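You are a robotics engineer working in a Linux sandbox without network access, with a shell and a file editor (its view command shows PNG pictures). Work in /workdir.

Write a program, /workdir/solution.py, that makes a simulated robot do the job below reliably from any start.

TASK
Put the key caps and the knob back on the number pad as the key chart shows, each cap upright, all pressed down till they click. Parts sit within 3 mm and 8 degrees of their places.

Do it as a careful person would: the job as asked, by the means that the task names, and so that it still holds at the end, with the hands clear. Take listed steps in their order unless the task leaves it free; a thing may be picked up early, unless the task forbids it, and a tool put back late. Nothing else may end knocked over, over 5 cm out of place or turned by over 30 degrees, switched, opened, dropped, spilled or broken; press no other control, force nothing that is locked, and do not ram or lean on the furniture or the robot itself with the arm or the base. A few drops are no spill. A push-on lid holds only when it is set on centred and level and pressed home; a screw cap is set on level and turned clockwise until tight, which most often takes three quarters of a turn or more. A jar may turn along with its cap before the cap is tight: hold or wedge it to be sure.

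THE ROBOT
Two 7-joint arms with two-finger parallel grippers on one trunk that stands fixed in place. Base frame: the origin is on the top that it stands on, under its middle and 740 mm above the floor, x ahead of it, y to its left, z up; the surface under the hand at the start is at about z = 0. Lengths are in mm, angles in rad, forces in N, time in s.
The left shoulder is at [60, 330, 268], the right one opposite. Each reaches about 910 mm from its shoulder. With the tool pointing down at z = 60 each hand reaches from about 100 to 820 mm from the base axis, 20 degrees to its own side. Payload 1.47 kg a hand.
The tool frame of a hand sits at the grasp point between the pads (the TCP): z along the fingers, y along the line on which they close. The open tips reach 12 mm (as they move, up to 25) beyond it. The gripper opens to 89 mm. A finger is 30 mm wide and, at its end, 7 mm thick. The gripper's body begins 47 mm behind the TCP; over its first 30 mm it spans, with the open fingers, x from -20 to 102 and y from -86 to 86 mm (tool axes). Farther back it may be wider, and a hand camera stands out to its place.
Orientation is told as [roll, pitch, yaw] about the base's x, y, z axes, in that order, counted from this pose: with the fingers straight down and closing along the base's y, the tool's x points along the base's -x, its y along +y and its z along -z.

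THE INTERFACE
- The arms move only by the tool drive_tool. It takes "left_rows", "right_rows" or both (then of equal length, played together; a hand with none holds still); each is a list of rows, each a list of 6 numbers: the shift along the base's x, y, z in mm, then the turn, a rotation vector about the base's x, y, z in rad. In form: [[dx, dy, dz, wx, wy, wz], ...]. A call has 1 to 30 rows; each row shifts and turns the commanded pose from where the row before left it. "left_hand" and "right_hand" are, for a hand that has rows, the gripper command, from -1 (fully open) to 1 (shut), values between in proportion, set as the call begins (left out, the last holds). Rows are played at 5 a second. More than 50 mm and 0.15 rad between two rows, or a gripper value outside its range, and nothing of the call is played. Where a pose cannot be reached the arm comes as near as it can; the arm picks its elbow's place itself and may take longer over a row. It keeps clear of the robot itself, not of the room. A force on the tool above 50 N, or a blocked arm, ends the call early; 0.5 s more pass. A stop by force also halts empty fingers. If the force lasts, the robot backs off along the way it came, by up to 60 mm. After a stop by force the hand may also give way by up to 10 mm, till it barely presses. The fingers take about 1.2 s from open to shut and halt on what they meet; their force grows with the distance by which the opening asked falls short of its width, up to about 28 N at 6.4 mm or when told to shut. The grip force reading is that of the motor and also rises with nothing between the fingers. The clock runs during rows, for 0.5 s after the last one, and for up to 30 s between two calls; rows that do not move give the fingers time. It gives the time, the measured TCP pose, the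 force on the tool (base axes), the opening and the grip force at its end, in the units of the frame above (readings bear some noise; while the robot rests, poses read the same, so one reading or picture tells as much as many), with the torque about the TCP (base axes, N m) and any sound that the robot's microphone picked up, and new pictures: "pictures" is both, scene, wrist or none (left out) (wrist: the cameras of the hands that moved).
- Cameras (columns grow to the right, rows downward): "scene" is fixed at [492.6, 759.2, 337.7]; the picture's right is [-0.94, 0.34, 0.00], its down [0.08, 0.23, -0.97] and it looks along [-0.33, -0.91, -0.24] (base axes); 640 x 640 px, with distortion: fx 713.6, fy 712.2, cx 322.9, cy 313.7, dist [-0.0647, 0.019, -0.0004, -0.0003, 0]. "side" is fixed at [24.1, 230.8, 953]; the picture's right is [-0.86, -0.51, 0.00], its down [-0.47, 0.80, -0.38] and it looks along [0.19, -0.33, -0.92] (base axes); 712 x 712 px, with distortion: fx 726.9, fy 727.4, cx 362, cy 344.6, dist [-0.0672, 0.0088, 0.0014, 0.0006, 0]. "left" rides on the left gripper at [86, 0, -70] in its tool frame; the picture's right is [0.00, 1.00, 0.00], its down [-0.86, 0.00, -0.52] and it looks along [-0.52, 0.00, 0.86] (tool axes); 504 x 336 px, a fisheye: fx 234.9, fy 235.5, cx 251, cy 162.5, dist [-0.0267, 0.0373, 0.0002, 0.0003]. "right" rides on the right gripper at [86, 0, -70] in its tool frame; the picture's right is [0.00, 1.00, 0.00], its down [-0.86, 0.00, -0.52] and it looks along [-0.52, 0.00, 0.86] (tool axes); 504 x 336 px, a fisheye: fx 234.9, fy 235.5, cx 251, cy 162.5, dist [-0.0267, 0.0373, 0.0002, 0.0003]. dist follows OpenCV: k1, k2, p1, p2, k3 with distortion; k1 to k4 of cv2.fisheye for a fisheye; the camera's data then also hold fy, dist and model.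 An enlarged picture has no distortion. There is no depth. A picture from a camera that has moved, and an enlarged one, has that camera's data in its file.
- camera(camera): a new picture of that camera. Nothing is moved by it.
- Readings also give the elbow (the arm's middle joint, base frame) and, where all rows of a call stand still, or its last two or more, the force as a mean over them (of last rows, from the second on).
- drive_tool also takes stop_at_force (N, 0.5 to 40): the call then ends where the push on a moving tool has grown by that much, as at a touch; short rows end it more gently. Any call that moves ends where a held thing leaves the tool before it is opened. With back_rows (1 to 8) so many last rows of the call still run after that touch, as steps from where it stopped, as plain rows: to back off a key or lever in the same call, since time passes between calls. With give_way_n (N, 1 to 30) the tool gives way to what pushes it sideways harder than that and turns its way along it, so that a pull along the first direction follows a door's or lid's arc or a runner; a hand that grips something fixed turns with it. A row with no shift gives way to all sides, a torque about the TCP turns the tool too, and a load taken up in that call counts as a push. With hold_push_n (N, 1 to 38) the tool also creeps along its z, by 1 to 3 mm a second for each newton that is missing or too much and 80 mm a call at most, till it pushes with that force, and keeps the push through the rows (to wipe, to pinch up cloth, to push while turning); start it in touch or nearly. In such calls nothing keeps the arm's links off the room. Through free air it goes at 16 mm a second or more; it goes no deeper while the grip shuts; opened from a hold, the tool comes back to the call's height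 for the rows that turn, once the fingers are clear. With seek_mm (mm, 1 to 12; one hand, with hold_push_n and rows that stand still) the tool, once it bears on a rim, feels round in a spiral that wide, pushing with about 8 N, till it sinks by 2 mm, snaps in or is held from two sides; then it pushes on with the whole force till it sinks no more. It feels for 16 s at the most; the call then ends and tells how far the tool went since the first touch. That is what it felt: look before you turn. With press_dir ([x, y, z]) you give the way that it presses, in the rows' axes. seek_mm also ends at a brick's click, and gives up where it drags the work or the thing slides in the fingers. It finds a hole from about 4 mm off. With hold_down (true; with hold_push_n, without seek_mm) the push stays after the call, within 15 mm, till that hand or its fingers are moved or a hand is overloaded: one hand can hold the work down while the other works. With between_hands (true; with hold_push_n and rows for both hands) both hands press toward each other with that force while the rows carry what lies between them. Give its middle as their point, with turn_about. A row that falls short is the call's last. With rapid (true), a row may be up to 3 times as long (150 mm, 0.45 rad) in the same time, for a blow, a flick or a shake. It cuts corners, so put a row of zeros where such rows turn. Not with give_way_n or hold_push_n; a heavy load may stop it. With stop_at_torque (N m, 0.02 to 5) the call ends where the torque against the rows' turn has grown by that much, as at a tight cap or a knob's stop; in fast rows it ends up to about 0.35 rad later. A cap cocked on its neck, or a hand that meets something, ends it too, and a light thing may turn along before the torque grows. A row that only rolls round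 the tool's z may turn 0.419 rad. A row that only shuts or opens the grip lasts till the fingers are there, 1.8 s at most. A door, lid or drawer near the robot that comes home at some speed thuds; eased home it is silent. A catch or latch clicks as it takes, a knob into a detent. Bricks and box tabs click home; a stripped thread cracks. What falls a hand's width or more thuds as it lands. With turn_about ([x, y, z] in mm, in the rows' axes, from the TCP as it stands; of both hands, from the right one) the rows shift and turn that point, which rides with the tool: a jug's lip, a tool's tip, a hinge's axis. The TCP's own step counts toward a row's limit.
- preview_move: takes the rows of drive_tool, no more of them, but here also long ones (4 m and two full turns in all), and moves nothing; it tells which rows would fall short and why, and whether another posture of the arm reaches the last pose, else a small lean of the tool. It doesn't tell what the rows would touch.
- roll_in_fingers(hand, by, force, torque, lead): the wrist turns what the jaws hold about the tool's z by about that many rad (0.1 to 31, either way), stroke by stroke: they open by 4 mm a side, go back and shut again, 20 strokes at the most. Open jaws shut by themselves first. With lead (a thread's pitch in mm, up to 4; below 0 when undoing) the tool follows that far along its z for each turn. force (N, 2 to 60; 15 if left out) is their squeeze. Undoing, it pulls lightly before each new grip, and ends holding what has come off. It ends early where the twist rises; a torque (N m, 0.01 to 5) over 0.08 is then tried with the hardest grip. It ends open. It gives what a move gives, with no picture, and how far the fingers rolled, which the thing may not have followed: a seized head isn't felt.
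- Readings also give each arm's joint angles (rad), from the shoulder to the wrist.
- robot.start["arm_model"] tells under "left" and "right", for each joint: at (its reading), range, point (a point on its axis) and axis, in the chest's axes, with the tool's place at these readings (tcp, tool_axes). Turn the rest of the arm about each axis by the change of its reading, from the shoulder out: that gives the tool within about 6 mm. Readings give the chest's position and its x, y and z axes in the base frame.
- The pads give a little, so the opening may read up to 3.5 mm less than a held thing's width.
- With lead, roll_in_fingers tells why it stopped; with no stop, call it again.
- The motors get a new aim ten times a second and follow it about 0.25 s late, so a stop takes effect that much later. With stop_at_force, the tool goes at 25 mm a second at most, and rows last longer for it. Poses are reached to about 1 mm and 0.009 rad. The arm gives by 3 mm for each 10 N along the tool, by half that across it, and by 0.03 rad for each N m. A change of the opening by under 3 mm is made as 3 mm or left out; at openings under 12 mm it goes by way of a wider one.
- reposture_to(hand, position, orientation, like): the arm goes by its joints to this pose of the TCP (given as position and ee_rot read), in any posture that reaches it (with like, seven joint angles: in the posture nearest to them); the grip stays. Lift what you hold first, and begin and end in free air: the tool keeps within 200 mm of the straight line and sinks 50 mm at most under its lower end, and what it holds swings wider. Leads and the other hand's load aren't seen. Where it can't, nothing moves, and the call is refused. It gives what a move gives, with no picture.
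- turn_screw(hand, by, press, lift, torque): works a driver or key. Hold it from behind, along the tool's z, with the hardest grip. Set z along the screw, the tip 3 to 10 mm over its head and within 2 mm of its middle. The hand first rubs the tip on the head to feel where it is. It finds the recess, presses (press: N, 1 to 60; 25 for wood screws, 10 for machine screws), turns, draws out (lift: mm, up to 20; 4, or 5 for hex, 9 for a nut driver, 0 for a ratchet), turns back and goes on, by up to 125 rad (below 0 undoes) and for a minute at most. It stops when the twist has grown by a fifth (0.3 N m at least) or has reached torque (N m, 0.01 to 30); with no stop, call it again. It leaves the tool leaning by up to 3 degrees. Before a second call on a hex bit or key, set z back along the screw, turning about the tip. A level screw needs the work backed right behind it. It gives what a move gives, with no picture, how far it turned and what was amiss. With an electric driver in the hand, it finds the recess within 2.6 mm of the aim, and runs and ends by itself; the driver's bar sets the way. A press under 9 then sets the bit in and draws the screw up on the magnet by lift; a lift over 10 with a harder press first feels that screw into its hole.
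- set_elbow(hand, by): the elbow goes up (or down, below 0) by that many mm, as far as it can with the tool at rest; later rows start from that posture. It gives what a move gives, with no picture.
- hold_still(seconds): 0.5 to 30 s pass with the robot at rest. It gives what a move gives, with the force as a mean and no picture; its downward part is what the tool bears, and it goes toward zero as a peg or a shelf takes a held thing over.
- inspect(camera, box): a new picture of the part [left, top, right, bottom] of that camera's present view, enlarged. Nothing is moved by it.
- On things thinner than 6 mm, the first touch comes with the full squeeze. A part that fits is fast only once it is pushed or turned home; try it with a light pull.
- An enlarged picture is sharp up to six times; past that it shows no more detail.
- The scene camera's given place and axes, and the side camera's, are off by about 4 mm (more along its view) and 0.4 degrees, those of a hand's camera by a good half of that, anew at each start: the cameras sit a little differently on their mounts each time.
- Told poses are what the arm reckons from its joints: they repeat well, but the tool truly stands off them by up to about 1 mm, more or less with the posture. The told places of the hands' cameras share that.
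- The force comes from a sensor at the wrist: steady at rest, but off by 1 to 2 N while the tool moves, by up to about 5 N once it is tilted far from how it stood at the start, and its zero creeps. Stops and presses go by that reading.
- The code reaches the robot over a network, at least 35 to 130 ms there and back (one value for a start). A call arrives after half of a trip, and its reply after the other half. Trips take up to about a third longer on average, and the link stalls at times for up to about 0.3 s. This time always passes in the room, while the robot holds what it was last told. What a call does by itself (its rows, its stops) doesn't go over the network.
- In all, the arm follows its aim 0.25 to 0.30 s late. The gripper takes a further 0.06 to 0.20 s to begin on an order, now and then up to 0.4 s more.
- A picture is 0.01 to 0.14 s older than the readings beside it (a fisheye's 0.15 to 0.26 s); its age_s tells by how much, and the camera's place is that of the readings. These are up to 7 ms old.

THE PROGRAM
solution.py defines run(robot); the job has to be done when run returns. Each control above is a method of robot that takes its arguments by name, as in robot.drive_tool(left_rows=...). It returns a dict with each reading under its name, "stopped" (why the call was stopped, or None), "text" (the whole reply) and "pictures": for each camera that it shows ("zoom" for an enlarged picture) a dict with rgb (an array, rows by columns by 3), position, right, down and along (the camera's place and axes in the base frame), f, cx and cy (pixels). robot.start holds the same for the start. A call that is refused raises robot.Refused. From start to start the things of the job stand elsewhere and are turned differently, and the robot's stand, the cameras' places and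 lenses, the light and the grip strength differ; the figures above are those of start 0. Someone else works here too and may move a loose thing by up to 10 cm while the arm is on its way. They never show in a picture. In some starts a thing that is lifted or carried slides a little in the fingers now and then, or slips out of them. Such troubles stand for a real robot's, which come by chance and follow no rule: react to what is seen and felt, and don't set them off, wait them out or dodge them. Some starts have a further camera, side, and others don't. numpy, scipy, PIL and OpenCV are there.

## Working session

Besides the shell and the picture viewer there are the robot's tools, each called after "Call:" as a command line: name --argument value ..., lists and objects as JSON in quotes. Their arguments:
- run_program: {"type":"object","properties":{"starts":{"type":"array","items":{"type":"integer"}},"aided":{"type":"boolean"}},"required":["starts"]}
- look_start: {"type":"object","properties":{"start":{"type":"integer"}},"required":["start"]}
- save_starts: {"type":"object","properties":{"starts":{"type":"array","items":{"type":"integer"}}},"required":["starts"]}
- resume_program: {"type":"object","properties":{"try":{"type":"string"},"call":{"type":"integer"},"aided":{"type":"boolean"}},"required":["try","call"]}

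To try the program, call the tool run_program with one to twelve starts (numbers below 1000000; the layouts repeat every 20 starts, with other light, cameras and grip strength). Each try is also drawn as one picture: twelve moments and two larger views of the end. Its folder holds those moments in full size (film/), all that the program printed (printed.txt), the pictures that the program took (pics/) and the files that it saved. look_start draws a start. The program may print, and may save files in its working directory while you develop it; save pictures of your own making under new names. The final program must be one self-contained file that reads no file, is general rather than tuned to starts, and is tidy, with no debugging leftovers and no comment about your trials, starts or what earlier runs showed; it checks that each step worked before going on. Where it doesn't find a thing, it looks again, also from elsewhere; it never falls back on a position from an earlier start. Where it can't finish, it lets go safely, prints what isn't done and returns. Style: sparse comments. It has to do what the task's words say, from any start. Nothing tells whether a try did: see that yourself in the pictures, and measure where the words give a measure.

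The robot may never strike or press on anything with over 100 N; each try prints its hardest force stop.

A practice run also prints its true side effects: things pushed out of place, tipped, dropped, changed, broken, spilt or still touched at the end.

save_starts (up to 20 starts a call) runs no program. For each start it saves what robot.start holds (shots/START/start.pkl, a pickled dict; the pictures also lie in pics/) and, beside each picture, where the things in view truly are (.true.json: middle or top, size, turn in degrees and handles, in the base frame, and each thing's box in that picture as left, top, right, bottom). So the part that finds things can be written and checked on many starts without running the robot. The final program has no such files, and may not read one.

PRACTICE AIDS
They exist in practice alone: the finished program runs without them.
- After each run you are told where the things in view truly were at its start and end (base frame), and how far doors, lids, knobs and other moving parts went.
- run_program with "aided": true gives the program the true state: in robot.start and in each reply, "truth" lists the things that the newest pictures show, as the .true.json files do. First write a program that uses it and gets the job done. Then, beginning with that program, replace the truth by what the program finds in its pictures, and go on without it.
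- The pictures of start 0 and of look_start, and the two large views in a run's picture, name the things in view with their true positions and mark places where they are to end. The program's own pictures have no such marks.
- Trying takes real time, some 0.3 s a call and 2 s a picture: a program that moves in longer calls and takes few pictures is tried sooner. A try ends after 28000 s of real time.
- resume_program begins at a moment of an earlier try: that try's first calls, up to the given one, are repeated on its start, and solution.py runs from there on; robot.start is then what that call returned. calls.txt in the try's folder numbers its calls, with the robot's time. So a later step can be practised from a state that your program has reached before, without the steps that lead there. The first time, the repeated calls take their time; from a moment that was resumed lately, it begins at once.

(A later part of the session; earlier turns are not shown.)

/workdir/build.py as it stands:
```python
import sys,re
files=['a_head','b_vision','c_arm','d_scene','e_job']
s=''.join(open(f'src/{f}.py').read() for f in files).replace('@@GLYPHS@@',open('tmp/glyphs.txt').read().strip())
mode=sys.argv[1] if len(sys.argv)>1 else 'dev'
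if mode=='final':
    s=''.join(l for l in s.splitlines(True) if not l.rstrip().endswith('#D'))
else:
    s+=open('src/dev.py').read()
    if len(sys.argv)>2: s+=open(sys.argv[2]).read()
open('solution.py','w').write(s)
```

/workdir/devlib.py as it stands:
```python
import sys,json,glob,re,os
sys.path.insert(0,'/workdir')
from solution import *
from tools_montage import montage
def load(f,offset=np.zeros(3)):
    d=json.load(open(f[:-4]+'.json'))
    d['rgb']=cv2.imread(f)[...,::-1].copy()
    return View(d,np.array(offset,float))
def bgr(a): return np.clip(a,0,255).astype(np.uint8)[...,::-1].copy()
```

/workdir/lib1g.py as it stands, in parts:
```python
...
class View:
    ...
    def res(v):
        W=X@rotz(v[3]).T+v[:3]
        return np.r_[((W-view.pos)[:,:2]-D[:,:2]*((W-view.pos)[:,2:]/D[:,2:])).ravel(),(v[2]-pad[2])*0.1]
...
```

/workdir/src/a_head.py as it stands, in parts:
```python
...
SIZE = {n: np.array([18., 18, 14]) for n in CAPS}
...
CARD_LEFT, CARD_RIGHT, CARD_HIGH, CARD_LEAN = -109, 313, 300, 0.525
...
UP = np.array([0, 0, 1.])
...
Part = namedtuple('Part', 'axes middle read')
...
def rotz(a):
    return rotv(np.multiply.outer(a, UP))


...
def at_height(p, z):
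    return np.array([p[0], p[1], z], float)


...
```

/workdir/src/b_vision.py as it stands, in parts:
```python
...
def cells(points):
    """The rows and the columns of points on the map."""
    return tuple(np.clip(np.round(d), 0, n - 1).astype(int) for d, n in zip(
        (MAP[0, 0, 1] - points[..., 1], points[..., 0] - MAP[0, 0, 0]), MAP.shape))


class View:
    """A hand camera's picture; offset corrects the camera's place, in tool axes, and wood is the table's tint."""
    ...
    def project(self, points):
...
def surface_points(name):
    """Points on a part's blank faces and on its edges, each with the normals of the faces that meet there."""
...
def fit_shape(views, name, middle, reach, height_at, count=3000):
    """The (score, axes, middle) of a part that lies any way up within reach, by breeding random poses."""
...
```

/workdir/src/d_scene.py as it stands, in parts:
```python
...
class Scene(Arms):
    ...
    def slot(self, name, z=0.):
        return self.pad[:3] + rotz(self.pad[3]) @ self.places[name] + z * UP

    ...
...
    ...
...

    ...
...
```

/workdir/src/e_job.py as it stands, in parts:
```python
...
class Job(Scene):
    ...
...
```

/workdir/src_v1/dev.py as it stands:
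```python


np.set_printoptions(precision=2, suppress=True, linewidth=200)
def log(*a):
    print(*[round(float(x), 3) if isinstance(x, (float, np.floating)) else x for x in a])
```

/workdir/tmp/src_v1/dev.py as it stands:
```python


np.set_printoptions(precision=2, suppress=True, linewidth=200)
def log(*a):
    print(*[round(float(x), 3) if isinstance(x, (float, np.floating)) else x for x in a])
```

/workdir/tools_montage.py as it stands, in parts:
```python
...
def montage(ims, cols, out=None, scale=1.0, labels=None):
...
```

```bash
                score, places = read_chart(hand.zoom(diagram_points(chart, grid(46, 66, 0.5) + [0, 10, 0])), chart)
                log('read', score, [n for n in places if (places[n] != USUAL[n]).any()])  #D
                if score > 0.7:
                    self.places = places
                    return
        raise Trouble('the key chart could not be read')

    def map_table(self, middle, half, shift=0, z=350):
        """Maps a part of the table anew, in squares of 200 mm; the camera stands shift mm ahead of their middle."""
        xs, ys = (np.round(m) + np.arange(100 - h, h, 200) for m, h in zip(middle, half))
        for y in sorted(ys[abs(ys) < 520], key=lambda y: -y * self.active.model.base[1]):
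            squares = np.array([[x, y, 14] for x in xs if -100 < x < 650])
            hand = self.aim_down(self.ready, squares.mean(0) + [shift, 0, 0], z, squares[:, None] + box_points(
                [0, 0, 0], [90, 90, 0], (3, 3, 1)))
            for square in squares if hand else []:
                self.scan(hand, square)

    def looks(self, near):
        """Maps the table anew, ever farther round near; yields after each look."""
        for half in (100, 300):
            self.map_table(near, (half, half))
            yield half
        for standpoint in STANDPOINTS:
            self.map_table(TABLE_MIDDLE, TABLE_HALF, *standpoint)
            yield None

    def scan(self, hand, middle):
        """Brings the map and the loose parts in one square up to date."""
        def covered(p):
            return (np.all(abs(p - middle)[..., :2] <= 106, -1) & view.shows(p, 2) & view.before_fingers(p)
                    & (self.chart_distance(view.slide(p, 0)) > 3))

        def explains(name, colour, t):
            part = self.loose[name]
            return COLOUR[name] == colour and box_distance((t - part.middle) @ part.axes, 0, SIZE[name] / 2) < 6

        points = grid(126, 126, 1) + middle
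        if (self.chart_distance(points[20:-20, 20:-20]) < 10).all():
            return
        view = hand.zoom(points[::12, ::12])
        fresh = covered(points)
        if not fresh.any():
            return
        shown = view.shows(points, 2) & view.before_fingers(points) & (self.chart_distance(view.slide(points, 0)) > 3)
        foreign, seeds = scan_table(view, points, shown)
        self.foreign[cells(points[fresh])], self.mapped[cells(points[fresh])] = foreign[fresh], True
        for name in list(self.loose):
            if covered(self.loose[name].middle) and not any(explains(name, *seed) for seed in seeds):
                self.lose(name)
        seeds = [(colour, t) for colour, t in seeds if covered(t) and not self.on_pad(t)]
        for colour, t in seeds:
            if colour != 'yellow':
                self.read_lying(hand, view, colour, t)
        seeds = [seed for seed in self.unclear if not covered(seed[1])] + seeds
        self.unclear = [(colour, t) for colour, t in seeds
                        if not self.fixed[cells(t)] and not any(explains(n, colour, t) for n in self.loose)]

    def read_lying(self, hand, view, colour, t):
        """Notes the cap that stands upright on the table at t, if there is one."""
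        score, name, R, top = read_cap(view, colour == 'teal', np.eye(3), t, 9, TURNS)
        if 0.6 < score < 0.93:
            score, name, R, top = read_cap(hand.zoom(grid(25, 25, 1 / 25) + t), colour == 'teal', np.eye(3), t, 9, TURNS)
        if 0.75 < score < 0.93: log('   weak', name, score, top)  #D
        if score > 0.9 and name not in self.seated:
            self.loose[name] = Part(R, top - 7 * UP, True)

    def relief(self, without=None, unknown=True):
        """The heights of what lies on the table, on the map's grid."""
        parts = {n: self.home(n) for n in self.seated} | self.loose
        boxes = [(part.axes, part.middle, SIZE[n] / 2, n) for n, part in parts.items()]
        axes = rotz(self.pad[3])
        boxes.append((axes, self.pad_middle, np.r_[PAD_SIZE / 2, PLATE_Z], None))
        for name in USUAL:
            for half in ([3, 3, SHAFT_TIP_Z if name == 'knob' else STEM_TIP_Z], [7, 7, HOUSING_Z]):
                boxes.append((axes, self.slot(name), half, None))
        if unknown:
            boxes += [(np.eye(3), at_height(t, 0), [11, 11, 19], None) for _, t in self.unclear]
        heights, known = np.zeros((2, *MAP.shape[:2]), np.float32)
        corners = [(box_points([0, 0, 0], half) @ R.T + t, name) for R, t, half, name in boxes]
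        for points, name in sorted(corners, key=lambda c: c[0][:, 2].max()):
            outline = cv2.convexHull(np.stack(cells(points)[::-1], 1).astype(np.int32))
            cv2.fillConvexPoly(known, outline, 1)
            if name is None or name != without:
                cv2.fillConvexPoly(heights, outline, points[:, 2].max())
        strange = cv2.morphologyEx((self.foreign & (swell(known, 10) == 0)).astype(np.float32), cv2.MORPH_OPEN, np.ones((3, 3)))
        return np.maximum(heights, UNKNOWN_Z * strange) if unknown else heights

    def see_pad(self, view, pad, reaches, spread):
        for reach in reaches:
            pad, agree = fit_pad(view, pad, pad_marks(view, pad, self.places, self.seated, reach), np.array(spread))
        return pad, agree

    def overlook(self, middle):
        area = grid(80, 80, 1 / 40) + at_height(middle, 25)
        hand = self.aim_down(self.ready, middle, 290, area)
        if not hand:
            raise Trouble('no camera gets over the pad')
        return hand.zoom(area)

    def fit_outline(self):
        """Finds the pad's outline on the map and fits its stems and caps from above."""
        outline = find_outline(self.foreign)
        if not outline:
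            return False
        view, table = self.overlook(outline[0]), self.active.table
        fits = [self.see_pad(view, np.r_[at_height(outline[0], table) - rotz(a) @ PAD_MIDDLE, wrap(a)], (9, 5), (3, 0.1))
                for a in (outline[1], outline[1] + np.pi)]
        pad, agree = max(fits, key=lambda f: len(f[1]))
        log('pad', [len(f[1]) for f in fits], pad)  #D
        if len(agree) < 12:
            return False
        self.pad = np.r_[pad[:2], table, pad[3]]
        self.unclear = [seed for seed in self.unclear if not self.on_pad(seed[1])]
        return True

    def find_pad(self):
        if not any(self.fit_outline() for _ in self.looks(self.pad_middle)):
            raise Fatal('the pad was not found')

    def gauge(self, hand):
        """Finds how the camera sits on the hand, from the pad as seen from opposite sides."""
        if hand.gauged:
            return
        middle, seen = at_height(self.pad_middle, 25), []
        for turns in ([1.6, 1.2, 2.1], [-1.6, -1.2, -2.1]):
            yaws = hand.model.bearing(middle) + np.array(turns)
            eye = at_height(middle, LOOK_Z) + tool_axes(yaws[0]) @ CAMERA_AT * [0.7, 0.7, 1]
            if not self.aim([hand], [eye], middle, 0., yaws):
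                raise Trouble('the camera cannot get over the pad')
            view = hand.zoom(grid(62, 62, 1 / 62) + middle)
            pad, agree = self.see_pad(view, self.pad, (9, 4), (4, 0.05))
            log('gauge', hand.side, pad, len(agree))  #D
            if len(agree) < 10:
                raise Trouble('the pad is not where it was seen')
            seen.append((view.tool[:2, :2], pad))
        tools, pads = zip(*seen)
        solved = np.linalg.solve(np.block([[np.eye(2), -tool] for tool in tools]), np.r_[pads[0][:2], pads[1][:2]])
        hand.offset = hand.offset + np.r_[solved[2:], (pads[0][2] + pads[1][2]) / 2 - hand.table]
        hand.gauged = True
        self.pad = np.r_[solved[:2], hand.table, pads[1][3]]
        log('gauged', hand.offset, self.pad)  #D

    def take_stock(self):
        """Finds the caps and the pad; whatever else stands on the table is left alone from then on."""
        for standpoint in STANDPOINTS:
            self.map_table(TABLE_MIDDLE, TABLE_HALF, *standpoint)
            missing = {COLOUR[n] for n in USUAL if n not in self.loose}
            log('found', len(self.loose), 'missing', [n for n in CAPS if n not in self.loose], [(c[0], *t[:2].astype(int).tolist()) for c, t in self.unclear])  #D
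            if missing == {'yellow'}:
                break
        if not self.fit_outline():
            self.find_pad()
        self.unclear = [seed for seed in self.unclear if seed[0] in missing]
        self.fixed = swell(self.relief() == UNKNOWN_Z, 5) > 0
        for hand in self.ready:
            with suppress(Trouble):
                self.gauge(hand)

    def circle(self, middle, half, distance):
        """Slanting pictures of a place from up to four sides."""
        area, views = grid(half, half, 1 / half) + middle, []
        for side in np.arange(4) * np.pi / 2 + 0.6:
            eyes = [middle + rotz(side + turn) @ [0.47, 0, 0.88] * distance for turn in (0, 0.6, -0.6)]
            hand = self.aim([self.active], eyes, area) or len(views) < 3 and self.aim(self.ready[1:], eyes, area)
            if hand:
                views.append(hand.zoom(area))
        return views

    def fit_near(self, name, middle, half, distance):
        """The views of a place, and the (score, axes, middle) of the part's shape in them."""
        views, heights = self.circle(middle, half, distance), self.relief(unknown=False)
        if len(views) < 2:
            return views, (0., np.eye(3), middle)
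        fit = fit_shape(views, name, middle, [half - 12, half - 12, 15], lambda p: heights[cells(p)], 1500 + 50 * half)
        log('  shape', name, middle, len(views), fit[0], fit[2], 'tilt', np.degrees(np.arccos(fit[1][2, 2])))  #D
        return views, fit

    def locate(self, name, near):
        """Notes the part, or a cap like it, if it lies near there any way up."""
        views, (score, R, t) = self.fit_near(name, near, 34, 185)
        if score < SHAPE_MATCH:
            return
        part = Part(R, t, name == 'knob')
        if name != 'knob' and R[2, 2] > 0.9:
            reads = [read_cap(view, name in TEAL, R, t + 7 * R[:, 2], 4, TURNS) for view in views]
            score, seen, R, top = max(reads, key=lambda r: r[0])
            log('  reads', seen, score)  #D
            if score > 0.9:
                name, part = seen, Part(R, top - 7 * R[:, 2], True)
        if name not in self.seated:
            self.loose[name] = part

    def search(self, name):
        """Looks for the part ever farther round the place where it was last, and on the pad."""
        near = self.last_place[name]
        for reach in self.looks(near):
            while name not in self.loose and (seeds := [s for s in self.unclear if s[0] == COLOUR[name]]):
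                seed = min(seeds, key=lambda s: np.linalg.norm(s[1] - near))
                self.unclear = [s for s in self.unclear if s is not seed]
                self.locate(name, seed[1])
            if name not in self.loose and reach != 100:
                self.find_pad()
                score, _, t = self.fit_near(name, at_height(self.pad_middle, 25), 90, 260)[1]
                if score > 0.5 * SHAPE_MATCH:
                    self.locate(name, t)
            if name in self.loose:
                return True
        return False

    def free_spots(self, near):
        """Bare places in the middle of the table, the roomiest and nearest first."""
        free = (self.relief() == 0) & self.mapped
        room, spots = cv2.distanceTransform(free.astype(np.uint8), cv2.DIST_L2, 5)[::15, ::15], MAP[::15, ::15]
        cost = 8 * np.maximum(0, 60 - room) + np.linalg.norm(spots - near, axis=-1) / 2
        cost += 5 * np.maximum(0, 90 - self.chart_distance(spots))
        cost += 5 * np.maximum(0, box_distance(spots[..., :2], [290, -30], [110, 130]))
        return spots.reshape(-1, 3)[np.argsort(cost.ravel())]


E
cat > src/e_job.py <<'E'
# ---------------------------------------------------------------- the job

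PITCHES = np.array([0, 0.25, -0.25, 0.5, -0.45, 0.75, 1.0])
STEPS = 12


def top_of(name, part):
    return part.middle + part.axes[:, 2] * SIZE[name][2] / 2


def crowding(floors, points):
    """The cost of a gripper's points being near things; floors are the heights, swollen by 2 and by 6 mm."""
    hard, soft = ((floor[cells(points)] > np.maximum(points[..., 2], 1)).mean(-1) for floor in floors)
    return 100 * (hard > 0) + 3 * (soft > 0) + 60 * soft


def landing(name, held, span):
    """The (cost, pitch of the tool) to put a held part down as near to upright as can be."""
    up = tool_axes(0., PITCHES)[:, 2]
    tilt = np.degrees(np.arccos(np.clip(up @ held.axes[:, 2], -1, 1)))
    corners = box_points([0, 0, 0], SIZE[name] / 2) @ held.axes.T + held.middle
    fall = (corners @ up.T).min(0) - (box_points([0, 0, tip_reach(span)], [15, 0, 0]) @ up.T).min(0)
    cost = np.interp(tilt, [0, 30, 50, 97, 135, 180], [0, 4, 20, 12, 26, 30]) + 0.7 * fall.clip(0) + abs(PITCHES)
    return cost.min(), PITCHES[np.argmin(cost)]


class Job(Scene):
    def __init__(self, robot):
        super().__init__(robot)
        self.attempts = Counter()
        self.rng = np.random.default_rng(0)

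    def upright(self, name):
        """Whether the part is known to stand upright on the table."""
        part = self.loose.get(name)
        return bool(part) and part.read and part.axes[2, 2] > 0.96 and part.middle[2] < SIZE[name][2] / 2 + 4

    def on_stem(self, name):
        part, home = self.loose[name], self.home(name)
        turn = rotvec(part.axes @ home.axes.T)[:2 if name == 'knob' else 3]
        return part.read and np.all(abs(part.middle - home.middle) < [3, 3, 3.5]) and np.linalg.norm(turn) < 0.2

    def floors(self, name):
        heights = self.relief(name)
        return swell(heights, 2), swell(heights, 6)

    def plan_fit(self, hand, name, floors):
        """The best (cost, posture over the part, quarter turns of the grip) to take it to its place."""
        place, yaw = self.loose[name].middle, heading(self.loose[name].axes)
        span = SIZE[name][:2].min()
        quarters = np.array([k for k in np.arange(0, 4, 0.5 if name == 'knob' else 1) if SIZE[name][int(k) % 2] == span])
        first, last = yaw + (quarters + 1) * np.pi / 2, self.pad[3] + (np.floor(quarters) + 1) * np.pi / 2
        start, end = at_height(place, CARRY_Z), at_height(self.slot(name), CARRY_Z)
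        twist = hand.model.twist(start, first, end, last)
        way = [(at_height(place, z), tool_axes(first)) for z in (LOOK_Z, 65, 25, CARRY_Z)]
        way += [(start + (end - start) * s, tool_axes(first + twist * s)) for s in np.linspace(0, 1, 11)[1:]]
        cost, over = self.follow(hand, way + [(at_height(end, 56), tool_axes(last))])
        cost += crowding(floors, gripper_points(span, span + 9) @ tool_axes(first).transpose(0, 2, 1) + at_height(place, 25))
        cost += 0.5 * abs(twist) + 0.05 * max(0, np.linalg.norm(place - hand.model.base) - 600)
        best = np.argmin(cost)
        return cost[best], over[best], quarters[best]

    def grips(self, name, floors):
        """The (cost, place, axes, span) of the better ways to grip a part however it lies."""
        part, grips = self.loose[name], []
        body = surface_points(name)[0][:, 0] @ part.axes.T + part.middle
        across = [np.arctan2(a[0], -a[1]) for a in part.axes.T if abs(a[2]) < 0.8]
        for yaw, flip, skew, pitch in product(across, (0, np.pi), (0, 0.3, -0.3), PITCHES):
            axes = tool_axes(yaw + flip + skew, pitch)
            span, square = np.ptp(body @ axes[:, 1]), abs(axes[:, 1] @ part.axes)
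            askew = np.arccos(min(1, max(np.hypot(*square[:2]), square[2]) if name == 'knob' else square.max()))
            gripper = gripper_points(span, span + 7) @ axes.T
            for offset in (0, 8, -8):
                place = part.middle - axes @ [offset, 0, tip_reach(span) - 6]
                place[2] = max(place[2], (floors[0][cells(gripper + place)] + 1.5 - gripper[:, 2]).max())
                local = (body - place) @ axes
                hold = ((abs(local[:, 0]) < 15) & (local[:, 2] < tip_reach(span))).mean()
                held = Part(axes.T @ part.axes, (part.middle - place) @ axes, part.read)
                cost = np.interp(hold, [0.1, 0.2, 0.4, 0.7], [150, 35, 12, 0]) + 25 * askew + 2 * abs(pitch)
                grips.append((cost + crowding(floors, gripper + place) + landing(name, held, span)[0], place, axes, span))
        return sorted(grips, key=lambda g: g[0])[:90]

    def plan_shift(self, hand, name, grips):
        """The best (cost, posture, place, span) to take the part to a free place of the table."""
        cost, places, axes, spans = (np.array(column) for column in zip(*grips))
        strain, over = self.follow(hand, [(places + z * UP, axes) for z in (95, 50, 0)])
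        cost = cost + strain + 15
        best = np.argmin(cost + 5 * self.attempts[name, self.shift, hand] * self.rng.random(len(cost)))
        return cost[best], over[best], places[best], spans[best]

    def check_part(self, hand, name):
        """Brings the place of an upright part up to date from close by."""
        axes, middle, _ = self.loose[name]
        axes, top = rotz(heading(axes)), at_height(middle, hand.table + SIZE[name][2])
        view = hand.zoom(grid(26, 26, 1 / 26) + top)
        if name == 'knob':
            seen = find_knob(view, top, 12)
        else:
            score, found, axes, seen = read_cap(view, name in TEAL, axes, top, 9, np.radians([-10, 0, 10]))
            log('  look', name, found, score, seen, seen - top, np.degrees(heading(axes)))  #D
            seen = seen if found == name and score > 0.88 else None
        if seen is None:
            raise Trouble('it is not where it was seen')
        self.loose[name] = Part(axes, seen - SIZE[name][2] / 2 * UP, True)
        return self.loose[name]

    def take(self, hand, name, part, gap, widest):
        hand.take(part, gap, widest)
        self.lose(name)
        self.foreign[np.linalg.norm((MAP - part.middle)[..., :2], axis=-1) < SIZE[name].max() / 2 + 12] = False

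    def pick(self, hand, name, posture, quarters):
        """Takes an upright part by its very top, since the fingers are wider than a key's place."""
        span, height = SIZE[name][:2].min(), SIZE[name][2]
        hand.rise(LOOK_Z, gap=span + 9)
        self.travel(hand, posture)
        axes, place, _ = self.check_part(hand, name)
        hand.move(at_height(place, 46), wrap(heading(axes) + (quarters + 1) * np.pi / 2 - hand.yaw), pace=22)
        if not hand.feel_down(6, hand.tips - hand.table - 3) or abs(hand.tips - hand.table) > 2.5:
            raise Trouble('the fingers did not get down beside it')
        table = hand.tips
        hand.touches.append(table)
        z = table + height - (4.5 if name == 'knob' else 2.85) + tip_reach(span - 3)
        for k in range(5):
            hand.move(at_height(place, z + 3))
            hand.move(at_height(place, z))
            if -0.35 < hand.position[2] - z < 0.3:
                break
        log('  table', table, 'z err', hand.position[2] - z, k, 'xy', hand.position[:2] - place[:2])  #D
        self.take(hand, name, Part(axes, at_height(place, table + height / 2), True), span - 5.8, span + 1.5)

    def shift(self, hand, name, posture, place, span):
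        """Moves a part that is hard to get at, or isn't upright, to a free place."""
        self.use(hand)
        hand.rise(LOOK_Z, gap=span + 7)
        self.travel(hand, posture)
        place = place - self.loose[name].middle
        part = self.check_part(hand, name) if self.upright(name) else self.loose[name]
        place += part.middle + hand.table * UP
        hand.move(place + 30 * UP, pace=22)
        hand.move(place + 26 * UP)
        if hand.feel_down(5, hand.position[2] - place[2] - 5):
            log('  touched', hand.position - place)  #D
            if hand.position[2] > place[2] + 3:
                raise Trouble('the fingers did not get down beside it')
            hand.move(hand.position + UP)
        self.take(hand, name, part, max(8, span - 12), span + 3)
        log('  took', hand.gap, span, hand.position - place, hand.held.middle)  #D
        hand.rise(hand.position[2] + 30, pace=8)
        self.put_down(hand, name)

    def put_down(self, hand, name):
        """Sets the held part down on a free place of the table, turned toward upright."""
        hand.rise(LOOK_Z)
        pitch = landing(name, hand.held, hand.gap)[1]
        axes, floors = tool_axes(YAWS, pitch), self.floors(name)
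        gripper = gripper_points(hand.gap, hand.gap + 12) @ axes.transpose(0, 2, 1)
        corners = (box_points([0, 0, 0], SIZE[name] / 2) @ hand.held.axes.T + hand.held.middle) @ axes[0].T
        z, plans = hand.table - min(gripper[..., 2].min(), corners[:, 2].min()), []
        for spot in self.free_spots(hand.position)[:40]:
            low = at_height(spot, z) - axes @ hand.held.middle * [1, 1, 0]
            cost, over = self.follow(hand, [(low + lift * UP, axes) for lift in (95, 50, 0)])
            cost += crowding(floors, gripper + low[:, None])
            plans.append((cost.min(), over[np.argmin(cost)], low[np.argmin(cost)]))
            if cost.min() < 10:
                break
        cost, over, low = min(plans, key=lambda p: p[0])
        if cost > 100:
            raise Trouble('there is no place to put it down')
        self.travel(hand, over)
        hand.move(low + 22 * UP, pace=22)
        hand.feel_down(10, 16)
        log('  put down', name, pitch, cost, hand.position - low, hand.load.middle, 'tilt', np.degrees(np.arccos(hand.load.axes[2, 2])))  #D
        self.last_place[name] = hand.load.middle
        hand.release(12)
        hand.rise(LOOK_Z)

    def check_pad(self, hand, view):
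        pad = np.r_[self.pad[:2], hand.pad_level, self.pad[3]]
        marks = pad_marks(view, pad, self.places, self.seated, 6)
        free, agree = fit_pad(view, pad, marks, np.array([1, 0.01]))
        if len(agree) < 2 or np.linalg.norm(free[:2] - pad[:2]) > 4:
            log('  pad?', free - pad, len(marks), len(agree))  #D
            raise Trouble('the pad is not where it was seen')
        sink = 0.3 * (free[2] - pad[2])
        hand.offset[2] += sink
        view.eye[2] -= sink
        self.pad = fit_pad(view, pad, marks, np.array([0.01, 0.01]))[0]
        log('  pad', self.pad - pad, 'free z', free[2] - pad[2], np.degrees(self.pad[3]), len(marks), len(agree))  #D

    def check_grip(self, hand, name, view):
        """Brings the held part's pose in the fingers up to date."""
        axes, top = hand.load.axes, top_of(name, hand.load)
        was = hand.held.middle  #D
        if name == 'knob':
            top = find_held_knob(view, top)
        else:
            score, seen, axes, top = read_cap(view, name in TEAL, axes, top, 5, np.radians([-8, 0, 8]))
            log('  held', seen, score, hand.axes.T @ (top - 7 * axes[:, 2] - hand.position) - was, 'gap', hand.gap)  #D
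            top = top if seen == name and score > 0.85 else None
        if top is None:
            raise Trouble('it does not sit right in the fingers')
        hand.load = Part(axes, top - axes[:, 2] * SIZE[name][2] / 2, True)

    def carry(self, hand, name, quarters):
        hand.move(at_height(hand.position, CARRY_Z), pace=15)
        yaw = self.pad[3] + (int(quarters) + 1) * np.pi / 2
        end = at_height(self.slot(name) - tool_axes(yaw) @ hand.held.middle, CARRY_Z)
        hand.move(end, hand.model.twist(hand.position, hand.yaw, end, yaw), pace=25)

    def set_on(self, hand, name):
        """Lowers the part till its stem is in it."""
        def foot():
            return 2 * hand.load.middle - top_of(name, hand.load)

        # The fingers may land on the neighbours before the cap is all the way down.
        depth = tip_reach(hand.gap) - top_of(name, hand.held)[2]
        over, home = (32, 23.5) if name == 'knob' else (24.5, max(21.3, SEAT_Z + depth + 0.6))
        for offset in ((0, 0), (1.2, 0), (-1.2, 0), (0, 1.2), (0, -1.2), (2.3, 0), (-2.3, 0)):
            aim = self.slot(name) + hand.axes @ np.r_[offset, 0]
            turn = 0 if name == 'knob' else wrap(self.pad[3] - heading(hand.load.axes))
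            if foot()[2] < over + 3:
                hand.rise(hand.position[2] + over + 6 - foot()[2])
            hand.move(hand.position + aim + (over + 5) * UP - foot(), turn, stop_at_force=8)
            hand.move(hand.position + aim + over * UP - foot(), stop_at_force=8)
            miss = foot() - self.slot(name)  #D
            touched = hand.feel_down(over - SEAT_Z + 1)
            log('  set', offset, miss, bool(touched), foot() - self.slot(name), 'home', home, hand.reading('force'))  #D
            if touched and foot()[2] - self.pad[2] < home:
                return
        raise Trouble('it does not go onto its stem')

    def stands(self, view, name):
        """Whether the part is seen on its stem, the right way round."""
        top = self.slot(name, SEAT_Z + SIZE[name][2] + 0.5)
        if name == 'knob':
            return find_knob(view, top, 4) is not None
        score, seen, axes, t = read_cap(view, name in TEAL, rotz(self.pad[3]), top, 4)
        log('  stands', seen, score, t - top, np.degrees(wrap(heading(axes) - self.pad[3])))  #D
        return seen == name and score > 0.85 and np.linalg.norm(t - top) < 3

    def press(self, hand, name):
        """Presses the part with the shut fingers, harder step by step, till it clicks."""
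        top = self.slot(name, SEAT_Z + SIZE[name][2])
        if not self.stands(hand.zoom(grid(20, 20, 1 / 20) + top), name):
            raise Trouble('it does not stand on its stem')
        hand.grip(0)
        hand.move(top + (tip_reach(0) + 4.5) * UP, stop_at_force=8)
        hand.feel_down(6)
        height = hand.tips - top[2]  #D
        for _ in range(16):
            force = hand.reading('force')
            if hand.clicked or force[2] > 42 or not -2.5 < hand.tips - top[2] < 3.5:
                break
            hand.drive([[force[0] / 10, force[1] / 10, -1.6, 0, 0, 0], [0] * 6])
        log('  press', height, hand.tips - top[2], hand.reading('force'), hand.clicked)  #D
        was_down = hand.reading('force')[2] > 42 and hand.tips - top[2] < 0.3
        if not hand.clicked and not was_down:
            raise Trouble('it does not click')
        if hand.clicked and name != 'knob' and abs(hand.tips - top[2]) < 1:
            hand.levels.append(hand.tips + 0.25 - SEAT_Z - SIZE[name][2])
        self.loose.pop(name, None)
        self.seated.add(name)

    def fit(self, hand, name, posture, quarters):
        """Takes an upright part from the table to its place and presses it home."""
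        self.use(hand)
        self.gauge(hand)
        self.pick(hand, name, posture, quarters)
        self.carry(hand, name, quarters)
        view = hand.zoom([grid(38, 38, 1 / 38) + p for p in (self.slot(name, 25), (self.slot(name, 50) + self.pad_middle) / 2)])
        self.check_pad(hand, view)
        self.check_grip(hand, name, view)
        hand.clicked = False
        self.set_on(hand, name)
        self.last_place[name] = self.slot(name)
        hand.release()
        hand.move(hand.position + 14 * UP)
        self.press(hand, name)

    def seat(self, hand, name, posture):
        """Presses home a part that is on its stem already."""
        self.use(hand)
        self.travel(hand, posture)
        hand.move(self.slot(name, CARRY_Z), gap=40)
        self.check_pad(hand, hand.zoom(grid(45, 45, 1 / 45) + (self.slot(name, 50) + self.pad_middle) / 2))
        hand.clicked = False
        self.press(hand, name)

    def options(self, name, hands, easy=False):
        """The (cost, method, hand, arguments) of all that may be done next with a loose part."""
        floors, plans = self.floors(name), []
        if self.upright(name):
            plans += [(self.fit, hand, self.plan_fit(hand, name, floors)) for hand in hands]
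        elif self.on_stem(name):
            axes = tool_axes(self.pad[3] + YAWS[::4])
            plans += [(self.seat, hand, self.posture(hand, self.slot(name, LOOK_Z), axes)[::-1]) for hand in hands]
        if not easy:
            grips = self.grips(name, floors)
            plans += [(self.shift, hand, self.plan_shift(hand, name, grips)) for hand in hands]
        return [(cost + 5 * self.attempts[name, method, hand] + 3 * (hand is not self.active), method, hand, how)
                for method, hand, (cost, *how) in plans if cost < 100]

    def let_go(self, hand, name):
        """Frees the hand after a mishap."""
        if hand.held:
            with suppress(Trouble):
                self.put_down(hand, name)
        if hand.held:
            with suppress(Trouble):
                hand.feel_down(0, hand.position[2])
            self.last_place[name] = hand.position
        hand.release()
        hand.rise(LOOK_Z)

    def finish(self, name):
        """Works on a part till it is seated, or until nothing is left to try."""
        for _ in range(STEPS):
            if name in self.seated or name not in self.loose and not self.search(name):
                return
            plans = self.options(name, self.ready[:1], True)
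            if not plans or plans[0][0] > 12:
                plans = self.options(name, self.ready)
            if not plans:
                log('no plan', name, self.loose[name].middle)  #D
                return self.lose(name)
            cost, method, hand, how = min(plans, key=lambda p: p[0])
            log('==', name, method.__name__, hand.side, cost, *how, hand.reply['clock'])  #D
            self.attempts[name, method, hand] += 1
            try:
                method(hand, name, *how)
            except Trouble as trouble:
                log('TROUBLE', name, trouble, hand.position, hand.gap)  #D
                if name in self.loose:
                    self.lose(name)
                else:
                    self.last_place[name] = hand.position
                self.let_go(hand, name)
                self.find_pad()

    def easiest(self, names):
        for hand, name in product(self.ready, names):
            if self.upright(name) and any(plan[0] < 12 + 3 * (hand is not self.active) for plan in self.options(name, [hand], True)):
                return name
        return names[0]

    def review(self):
        """Takes back the parts that a look from above doesn't show in their places."""
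        view = self.overlook(self.pad_middle)
        self.pad = self.see_pad(view, self.pad, (5,), (1, 0.01))[0]
        for name in sorted(self.seated):
            if not self.stands(view, name):
                log('DOUBT', name)  #D
                self.seated.remove(name)
                self.last_place[name] = self.slot(name)

    def work(self):
        self.study_chart()
        self.take_stock()
        # The knob goes last: it would be in the fingers' way.
        for group in (CAPS, CAPS, ['knob'], USUAL):
            names = [n for n in group if n not in self.seated]
            while names:
                name = self.easiest(names)
                names.remove(name)
                with suppress(Trouble):
                    self.finish(name)
            if 'knob' in group:
                self.review()


def run(robot):
    job = Job(robot)
    try:
        job.work()
    except (Trouble, Fatal) as trouble:
        print('Stopped:', trouble)
    left = [name for name in USUAL if name not in job.seated]
    print('Not seated: ' + ', '.join(left) if left else 'All parts are seated.')
E
python3 - <<'E'
import os
os.rename('/workdir/src/d_job.py','/workdir/src/d_scene.py')
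s=open('/workdir/build.py').read().replace("'d_job']","'d_scene','e_job']"); open('/workdir/build.py','w').write(s)
s=open('/workdir/src/a_head.py').read()
s=s.replace("from itertools import product","from itertools import islice, product")
s=s.replace('''    """A step didn't work out."""
''','''    """A step didn't work out."""


class Fatal(Exception):
    """The job can't go on."""
''')
s=s.replace("    return rotz(yaw) @ rotv([0, pitch + np.pi, 0])","    return rotz(yaw) @ rotv(np.multiply.outer(pitch + np.pi, [0, 1, 0]))")
s=s.replace('''def look_up(''','''def swell(image, by):
    return cv2.dilate(image.astype(np.float32), cv2.getStructuringElement(cv2.MORPH_ELLIPSE, (2 * by + 1,) * 2))


def look_up(''')
open('/workdir/src/a_head.py','w').write(s)
s=open('/workdir/src/b_vision.py').read()
s=s.replace("FACE = grid(9, 9, RES)\n","TURNS = np.radians(np.arange(0, 360, 10))\nSHAPE_MATCH = 0.5\nFACE = grid(9, 9, RES)\n")
open('/workdir/src/b_vision.py','w').write(s)
s=open('/workdir/src/c_arm.py').read()
a=s.index("    def call(self"); b=s.index("        self.clicked |=")
s=s[:a]+'''    def note(self, reply):
        """Takes in a move's reply; tells why the move was stopped."""
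        self.reply = reply
'''+s[b:]
s=s.replace("if self.call(self.robot.drive_tool, **options):","if self.note(self.robot.drive_tool(**options)):")
a=s.index("    def reposture(self"); b=s.index("    def look(self")
s=s[:a]+'''    def reposture(self, q):
        """Goes to a posture, unless the robot finds no way there."""
        p, axes = (a[0] for a in self.model.pose(q[None]))
        angles = Rotation.from_matrix(axes @ tool_axes(0.).T).as_euler('xyz')
        try:
            stopped = self.note(self.robot.reposture_to(hand=self.side, position=p.tolist(),
                                                        orientation=angles.tolist(), like=q.tolist()))
        except self.robot.Refused:
            log('   refused', self.side, self.joints, q)  #D
            return False
        if abs(self.joints - q).max() > 0.45 and q is not PARKED:  #D
            log('   reposture off', q, self.joints)  #D
        if stopped or np.linalg.norm(self.position - p) > 10:
            raise Trouble(stopped or 'the arm fell short')
        return True

'''+s[b:]
open('/workdir/src/c_arm.py','w').write(s)
E
python3 build.py && python3 -c "import solution" && wc -l solution.py
```

```text
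1537 solution.py
```

```bash
cd /workdir && python3 - <<'E'
s=open('src/d_scene.py').read()
s=s.replace("""                self.find_pad()
                score, _, t =""","""                score, _, t =""")
open('src/d_scene.py','w').write(s)
s=open('src/e_job.py').read()
s=s.replace("place += part.middle + hand.table * UP","place += part.middle")
s=s.replace("max(8, span - 12), span + 3)","7, span + 3)")
s=s.replace("SEAT_Z + depth + 0.6","SEAT_Z + depth + 0.5")
s=s.replace("""            if not self.stands(view, name):
                log('DOUBT', name)  #D
                self.seated.remove(name)
""","""            if self.stands(view, name):
                continue
            log('DOUBT', name)  #D
            if not any(self.stands(close, name) for close in self.circle(self.slot(name, 32), 20, 185)):
                self.seated.remove(name)
""")
s=s.replace("except (Trouble, Fatal) as trouble:","except (Trouble, Fatal, robot.Refused) as trouble:")
open('src/e_job.py','w').write(s)
E
python3 build.py; wc -l src/*
cat > droplib.py <<'E'
from devlib import *
import pickle
np.set_printoptions(precision=2,suppress=True,linewidth=220)
class Rb:
    class Refused(Exception): pass
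def job_of(s):
    r=Rb(); r.start=pickle.load(open(f'shots/{s%20}/start.pkl','rb'))
    job=Job(r); job.active=job.hands[0]
    best,things=pickle.load(open(f'tmp/lay{s%20}.pkl','rb'))
    job.chart=best[1]; job.chart_span=(CARD_LEFT,CARD_RIGHT)
    return job,things
def mk(d,wood):
    v=View.__new__(View); v.__dict__.update(d); v.wood=wood; return v
def drops(pat='runs/016_start*'):
    out=[]
    for r in sorted(glob.glob(pat)):
        s=int(r.split('start')[1])
        for f in sorted(glob.glob(r+'/drop*.pkl'),key=lambda f:int(re.findall(r'drop(\d+)',f)[0])):
            d=pickle.load(open(f,'rb')); d['id']=f"{s}.{re.findall(r'drop(.*).pkl',f)[0]}"
            job,_=job_of(s); w=job.hands[0].wood
            d['close']=[mk(v,w) for v in d['close']]; d['wide']=[mk(v,w) for v in d['wide']]
            job.pad=d['pad']; job.seated=set(d['seated'])
            job.loose={n:Part(rotz(y),t-SIZE[n][2]/2*UP,True) for n,(_,t,y) in d['loose'].items() if n!=d['name']}
            d['job']=job
            out.append(d)
    return out
def draw(v, name, R, t):
    im = bgr(v.rgb * 1.3); pts, c = surface_points(name)
    ray = v.eye - t
    for p, n1, n2 in pts[c:]:
        if max(R @ n1 @ ray, R @ n2 @ ray) > 0:
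            u = v.project(R @ p + t); cv2.circle(im, (int(u[0]), int(u[1])), 3, (0, 0, 255) if p[2] > 6.9 else (255, 0, 0) if p[2] < -6.9 else (0, 255, 0), -1)
    return im
E
cat > tmp/t6.py <<'E'
from droplib import *
import time
D=drops(); ims=[];labs=[]; res={}
for d in D:
    job,name=d['job'],d['name']; H=job.relief(unknown=False)
    t0=time.time()
    half=34
    s,R,t=fit_shape(d['close'],name,np.array(d['target'],float),[half-12,half-12,15],lambda p:H[cells(p)],1500+50*half)
    near=min(d['things'],key=lambda th:np.linalg.norm(th['centre']-t)); dt=time.time()-t0
    res[d['id']]=(s,R,t)
    line=f"{d['id']} {name} n{len(d['close'])} {s:.2f} {t} {t-near['centre']} {np.degrees(np.arccos(R[2,2])):.0f} {near['tilt']} {dt:.1f}s"
    if d['wide']:
        half=90; t0=time.time()
        s2,R2,t2=fit_shape(d['wide'],name,at_height(job.pad_middle,25),[half-12,half-12,15],lambda p:H[cells(p)],1500+50*half)
        line+=f" | wide n{len(d['wide'])} {s2:.2f} {t2} d={np.linalg.norm(t2-t):.0f} {time.time()-t0:.1f}s"
    print(line)
    ims.append(draw(d['close'][0],name,R,t)); labs.append(d['id']+' %.2f'%s)
pickle.dump(res,open('tmp/fits.pkl','wb'))
montage(ims,7,'tmp/m.png',0.42,labs)
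E
python3 - < tmp/t6.py
```

```text
  117 src/a_head.py
  371 src/b_vision.py
  246 src/c_arm.py
  395 src/d_scene.py
    5 src/dev.py
  381 src/e_job.py
 1515 total
14.1 0 n4 0.13 [ 232.37 -120.82   20.52] [17.37 59.18 13.52] 91 0 2.6s
14.2 3 n4 0.54 [351.97 -13.5   38.71] [-5.03 -3.5  13.71] 15 0 2.6s | wide n4 0.75 [298.4  -75.65   7.42] d=88 4.2s
14.3 1 n4 0.73 [335.61  51.99   6.96] [-0.39  1.99 -0.04] 179 180 2.7s
14.4 - n4 0.72 [ 408.09 -111.32    7.49] [ 0.09  1.68 -0.51] 96 97 2.8s | wide n4 0.77 [335.94  52.6    7.17] d=179 4.8s
14.6 2 n4 0.73 [402.57  75.8    6.83] [-0.43  1.8  -0.17] 0 0 2.3s
14.8 9 n4 0.78 [360.95  70.44   7.72] [-0.05  1.44  0.72] 180 180 2.2s
14.10 Enter n4 0.00 [302.49 -23.43  32.27] [-22.51  -8.43  17.27] 95 0 2.0s | wide n4 0.05 [278.68 -94.45  19.7 ] d=76 3.7s
14.11 7 n4 0.74 [ 235.19 -240.39    6.76] [ 1.19  1.61 -0.24] 0 0 2.8s
7.2 9 n4 0.75 [335.74 -52.45  25.51] [0.74 0.55 0.51] 97 97 2.7s | wide n4 0.75 [335.61 -52.68  25.23] d=0 4.4s
7.3 8 n4 0.78 [243.93  10.     8.32] [-0.07  1.    0.32] 94 97 2.3s
7.4 1 n4 0.75 [312.53  -5.86  26.76] [0.53 1.14 0.76] 100 99 2.1s | wide n4 0.75 [312.42  -6.    25.54] d=1 3.4s
7.5 - n4 0.70 [458.   -10.45   7.49] [-0.    0.55  0.49] 0 0 2.8s | wide n4 0.75 [312.54  -5.96  25.86] d=147 4.7s
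7.6 5 n1 0.57 [ 97.62 -42.18   8.5 ] [3.62 6.82 0.5 ] 148 97 0.8s
7.7 2 n4 0.75 [ 300.25 -115.99    8.14] [0.25 1.01 1.14] 179 180 2.2s | wide n4 0.75 [312.37  -5.89  25.99] d=112 3.9s
7.8 7 n3 0.78 [ 158.66 -214.07    7.93] [0.66 0.93 0.93] 1 0 2.0s
7.9 Enter n4 0.67 [325.24 -13.46  34.14] [13.24 -7.46  8.14] 135 97 2.4s | wide n4 0.69 [324.09 -13.85  33.48] d=1 5.2s
7.10 3 n4 0.76 [347.71 -36.9   28.54] [12.71 17.1   3.54] 76 97 2.9s | wide n4 0.76 [347.84 -36.92  28.22] d=0 4.8s
9.0 5 n4 0.32 [285.09 -42.38  22.99] [-54.91 -20.38   7.99] 115 0 2.8s | wide n4 0.48 [364.3    2.7   40.92] d=93 5.0s
9.1 - n4 0.71 [ 233.12 -247.5     7.01] [0.12 0.5  0.01] 0 0 3.0s
9.2 Enter n4 0.00 [387.34 102.79   7.9 ] [4.34 2.79 0.9 ] 169 0 3.1s | wide n4 0.33 [279.27  76.25  17.89] d=112 5.1s
9.3 9 n4 0.79 [181.22  84.06   8.12] [0.22 1.06 0.12] 96 97 2.3s
9.4 7 n4 0.76 [ 397.24 -101.44    8.22] [0.24 0.56 0.22] 94 97 2.2s | wide n4 0.48 [364.33   2.43  40.7 ] d=114 3.6s
9.5 0 n4 0.39 [ 404.64 -122.92   14.01] [-3.36 11.08  7.01] 153 0 2.2s | wide n4 0.29 [ 417.94 -109.75   16.74] d=19 3.7s
9.6 3 n4 0.13 [288.19 -95.78   9.72] [-51.81 -73.78  -5.28] 74 0 2.1s
9.7 8 n4 0.69 [356.36 -89.6    7.53] [ 0.36  0.4  -0.47] 97 97 2.8s | wide n4 0.79 [356.57 -89.62   7.68] d=0 6.5s
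9.8 2 n4 0.78 [307.71  46.04   7.82] [ 0.71  1.04 -0.18] 95 97 3.1s
9.9 knob n4 0.89 [394.14 -91.78   9.6 ] [0.14 0.22 0.6 ] 179 180 3.0s | wide n4 0.90 [394.9  -91.95   9.77] d=1 3.5s
```

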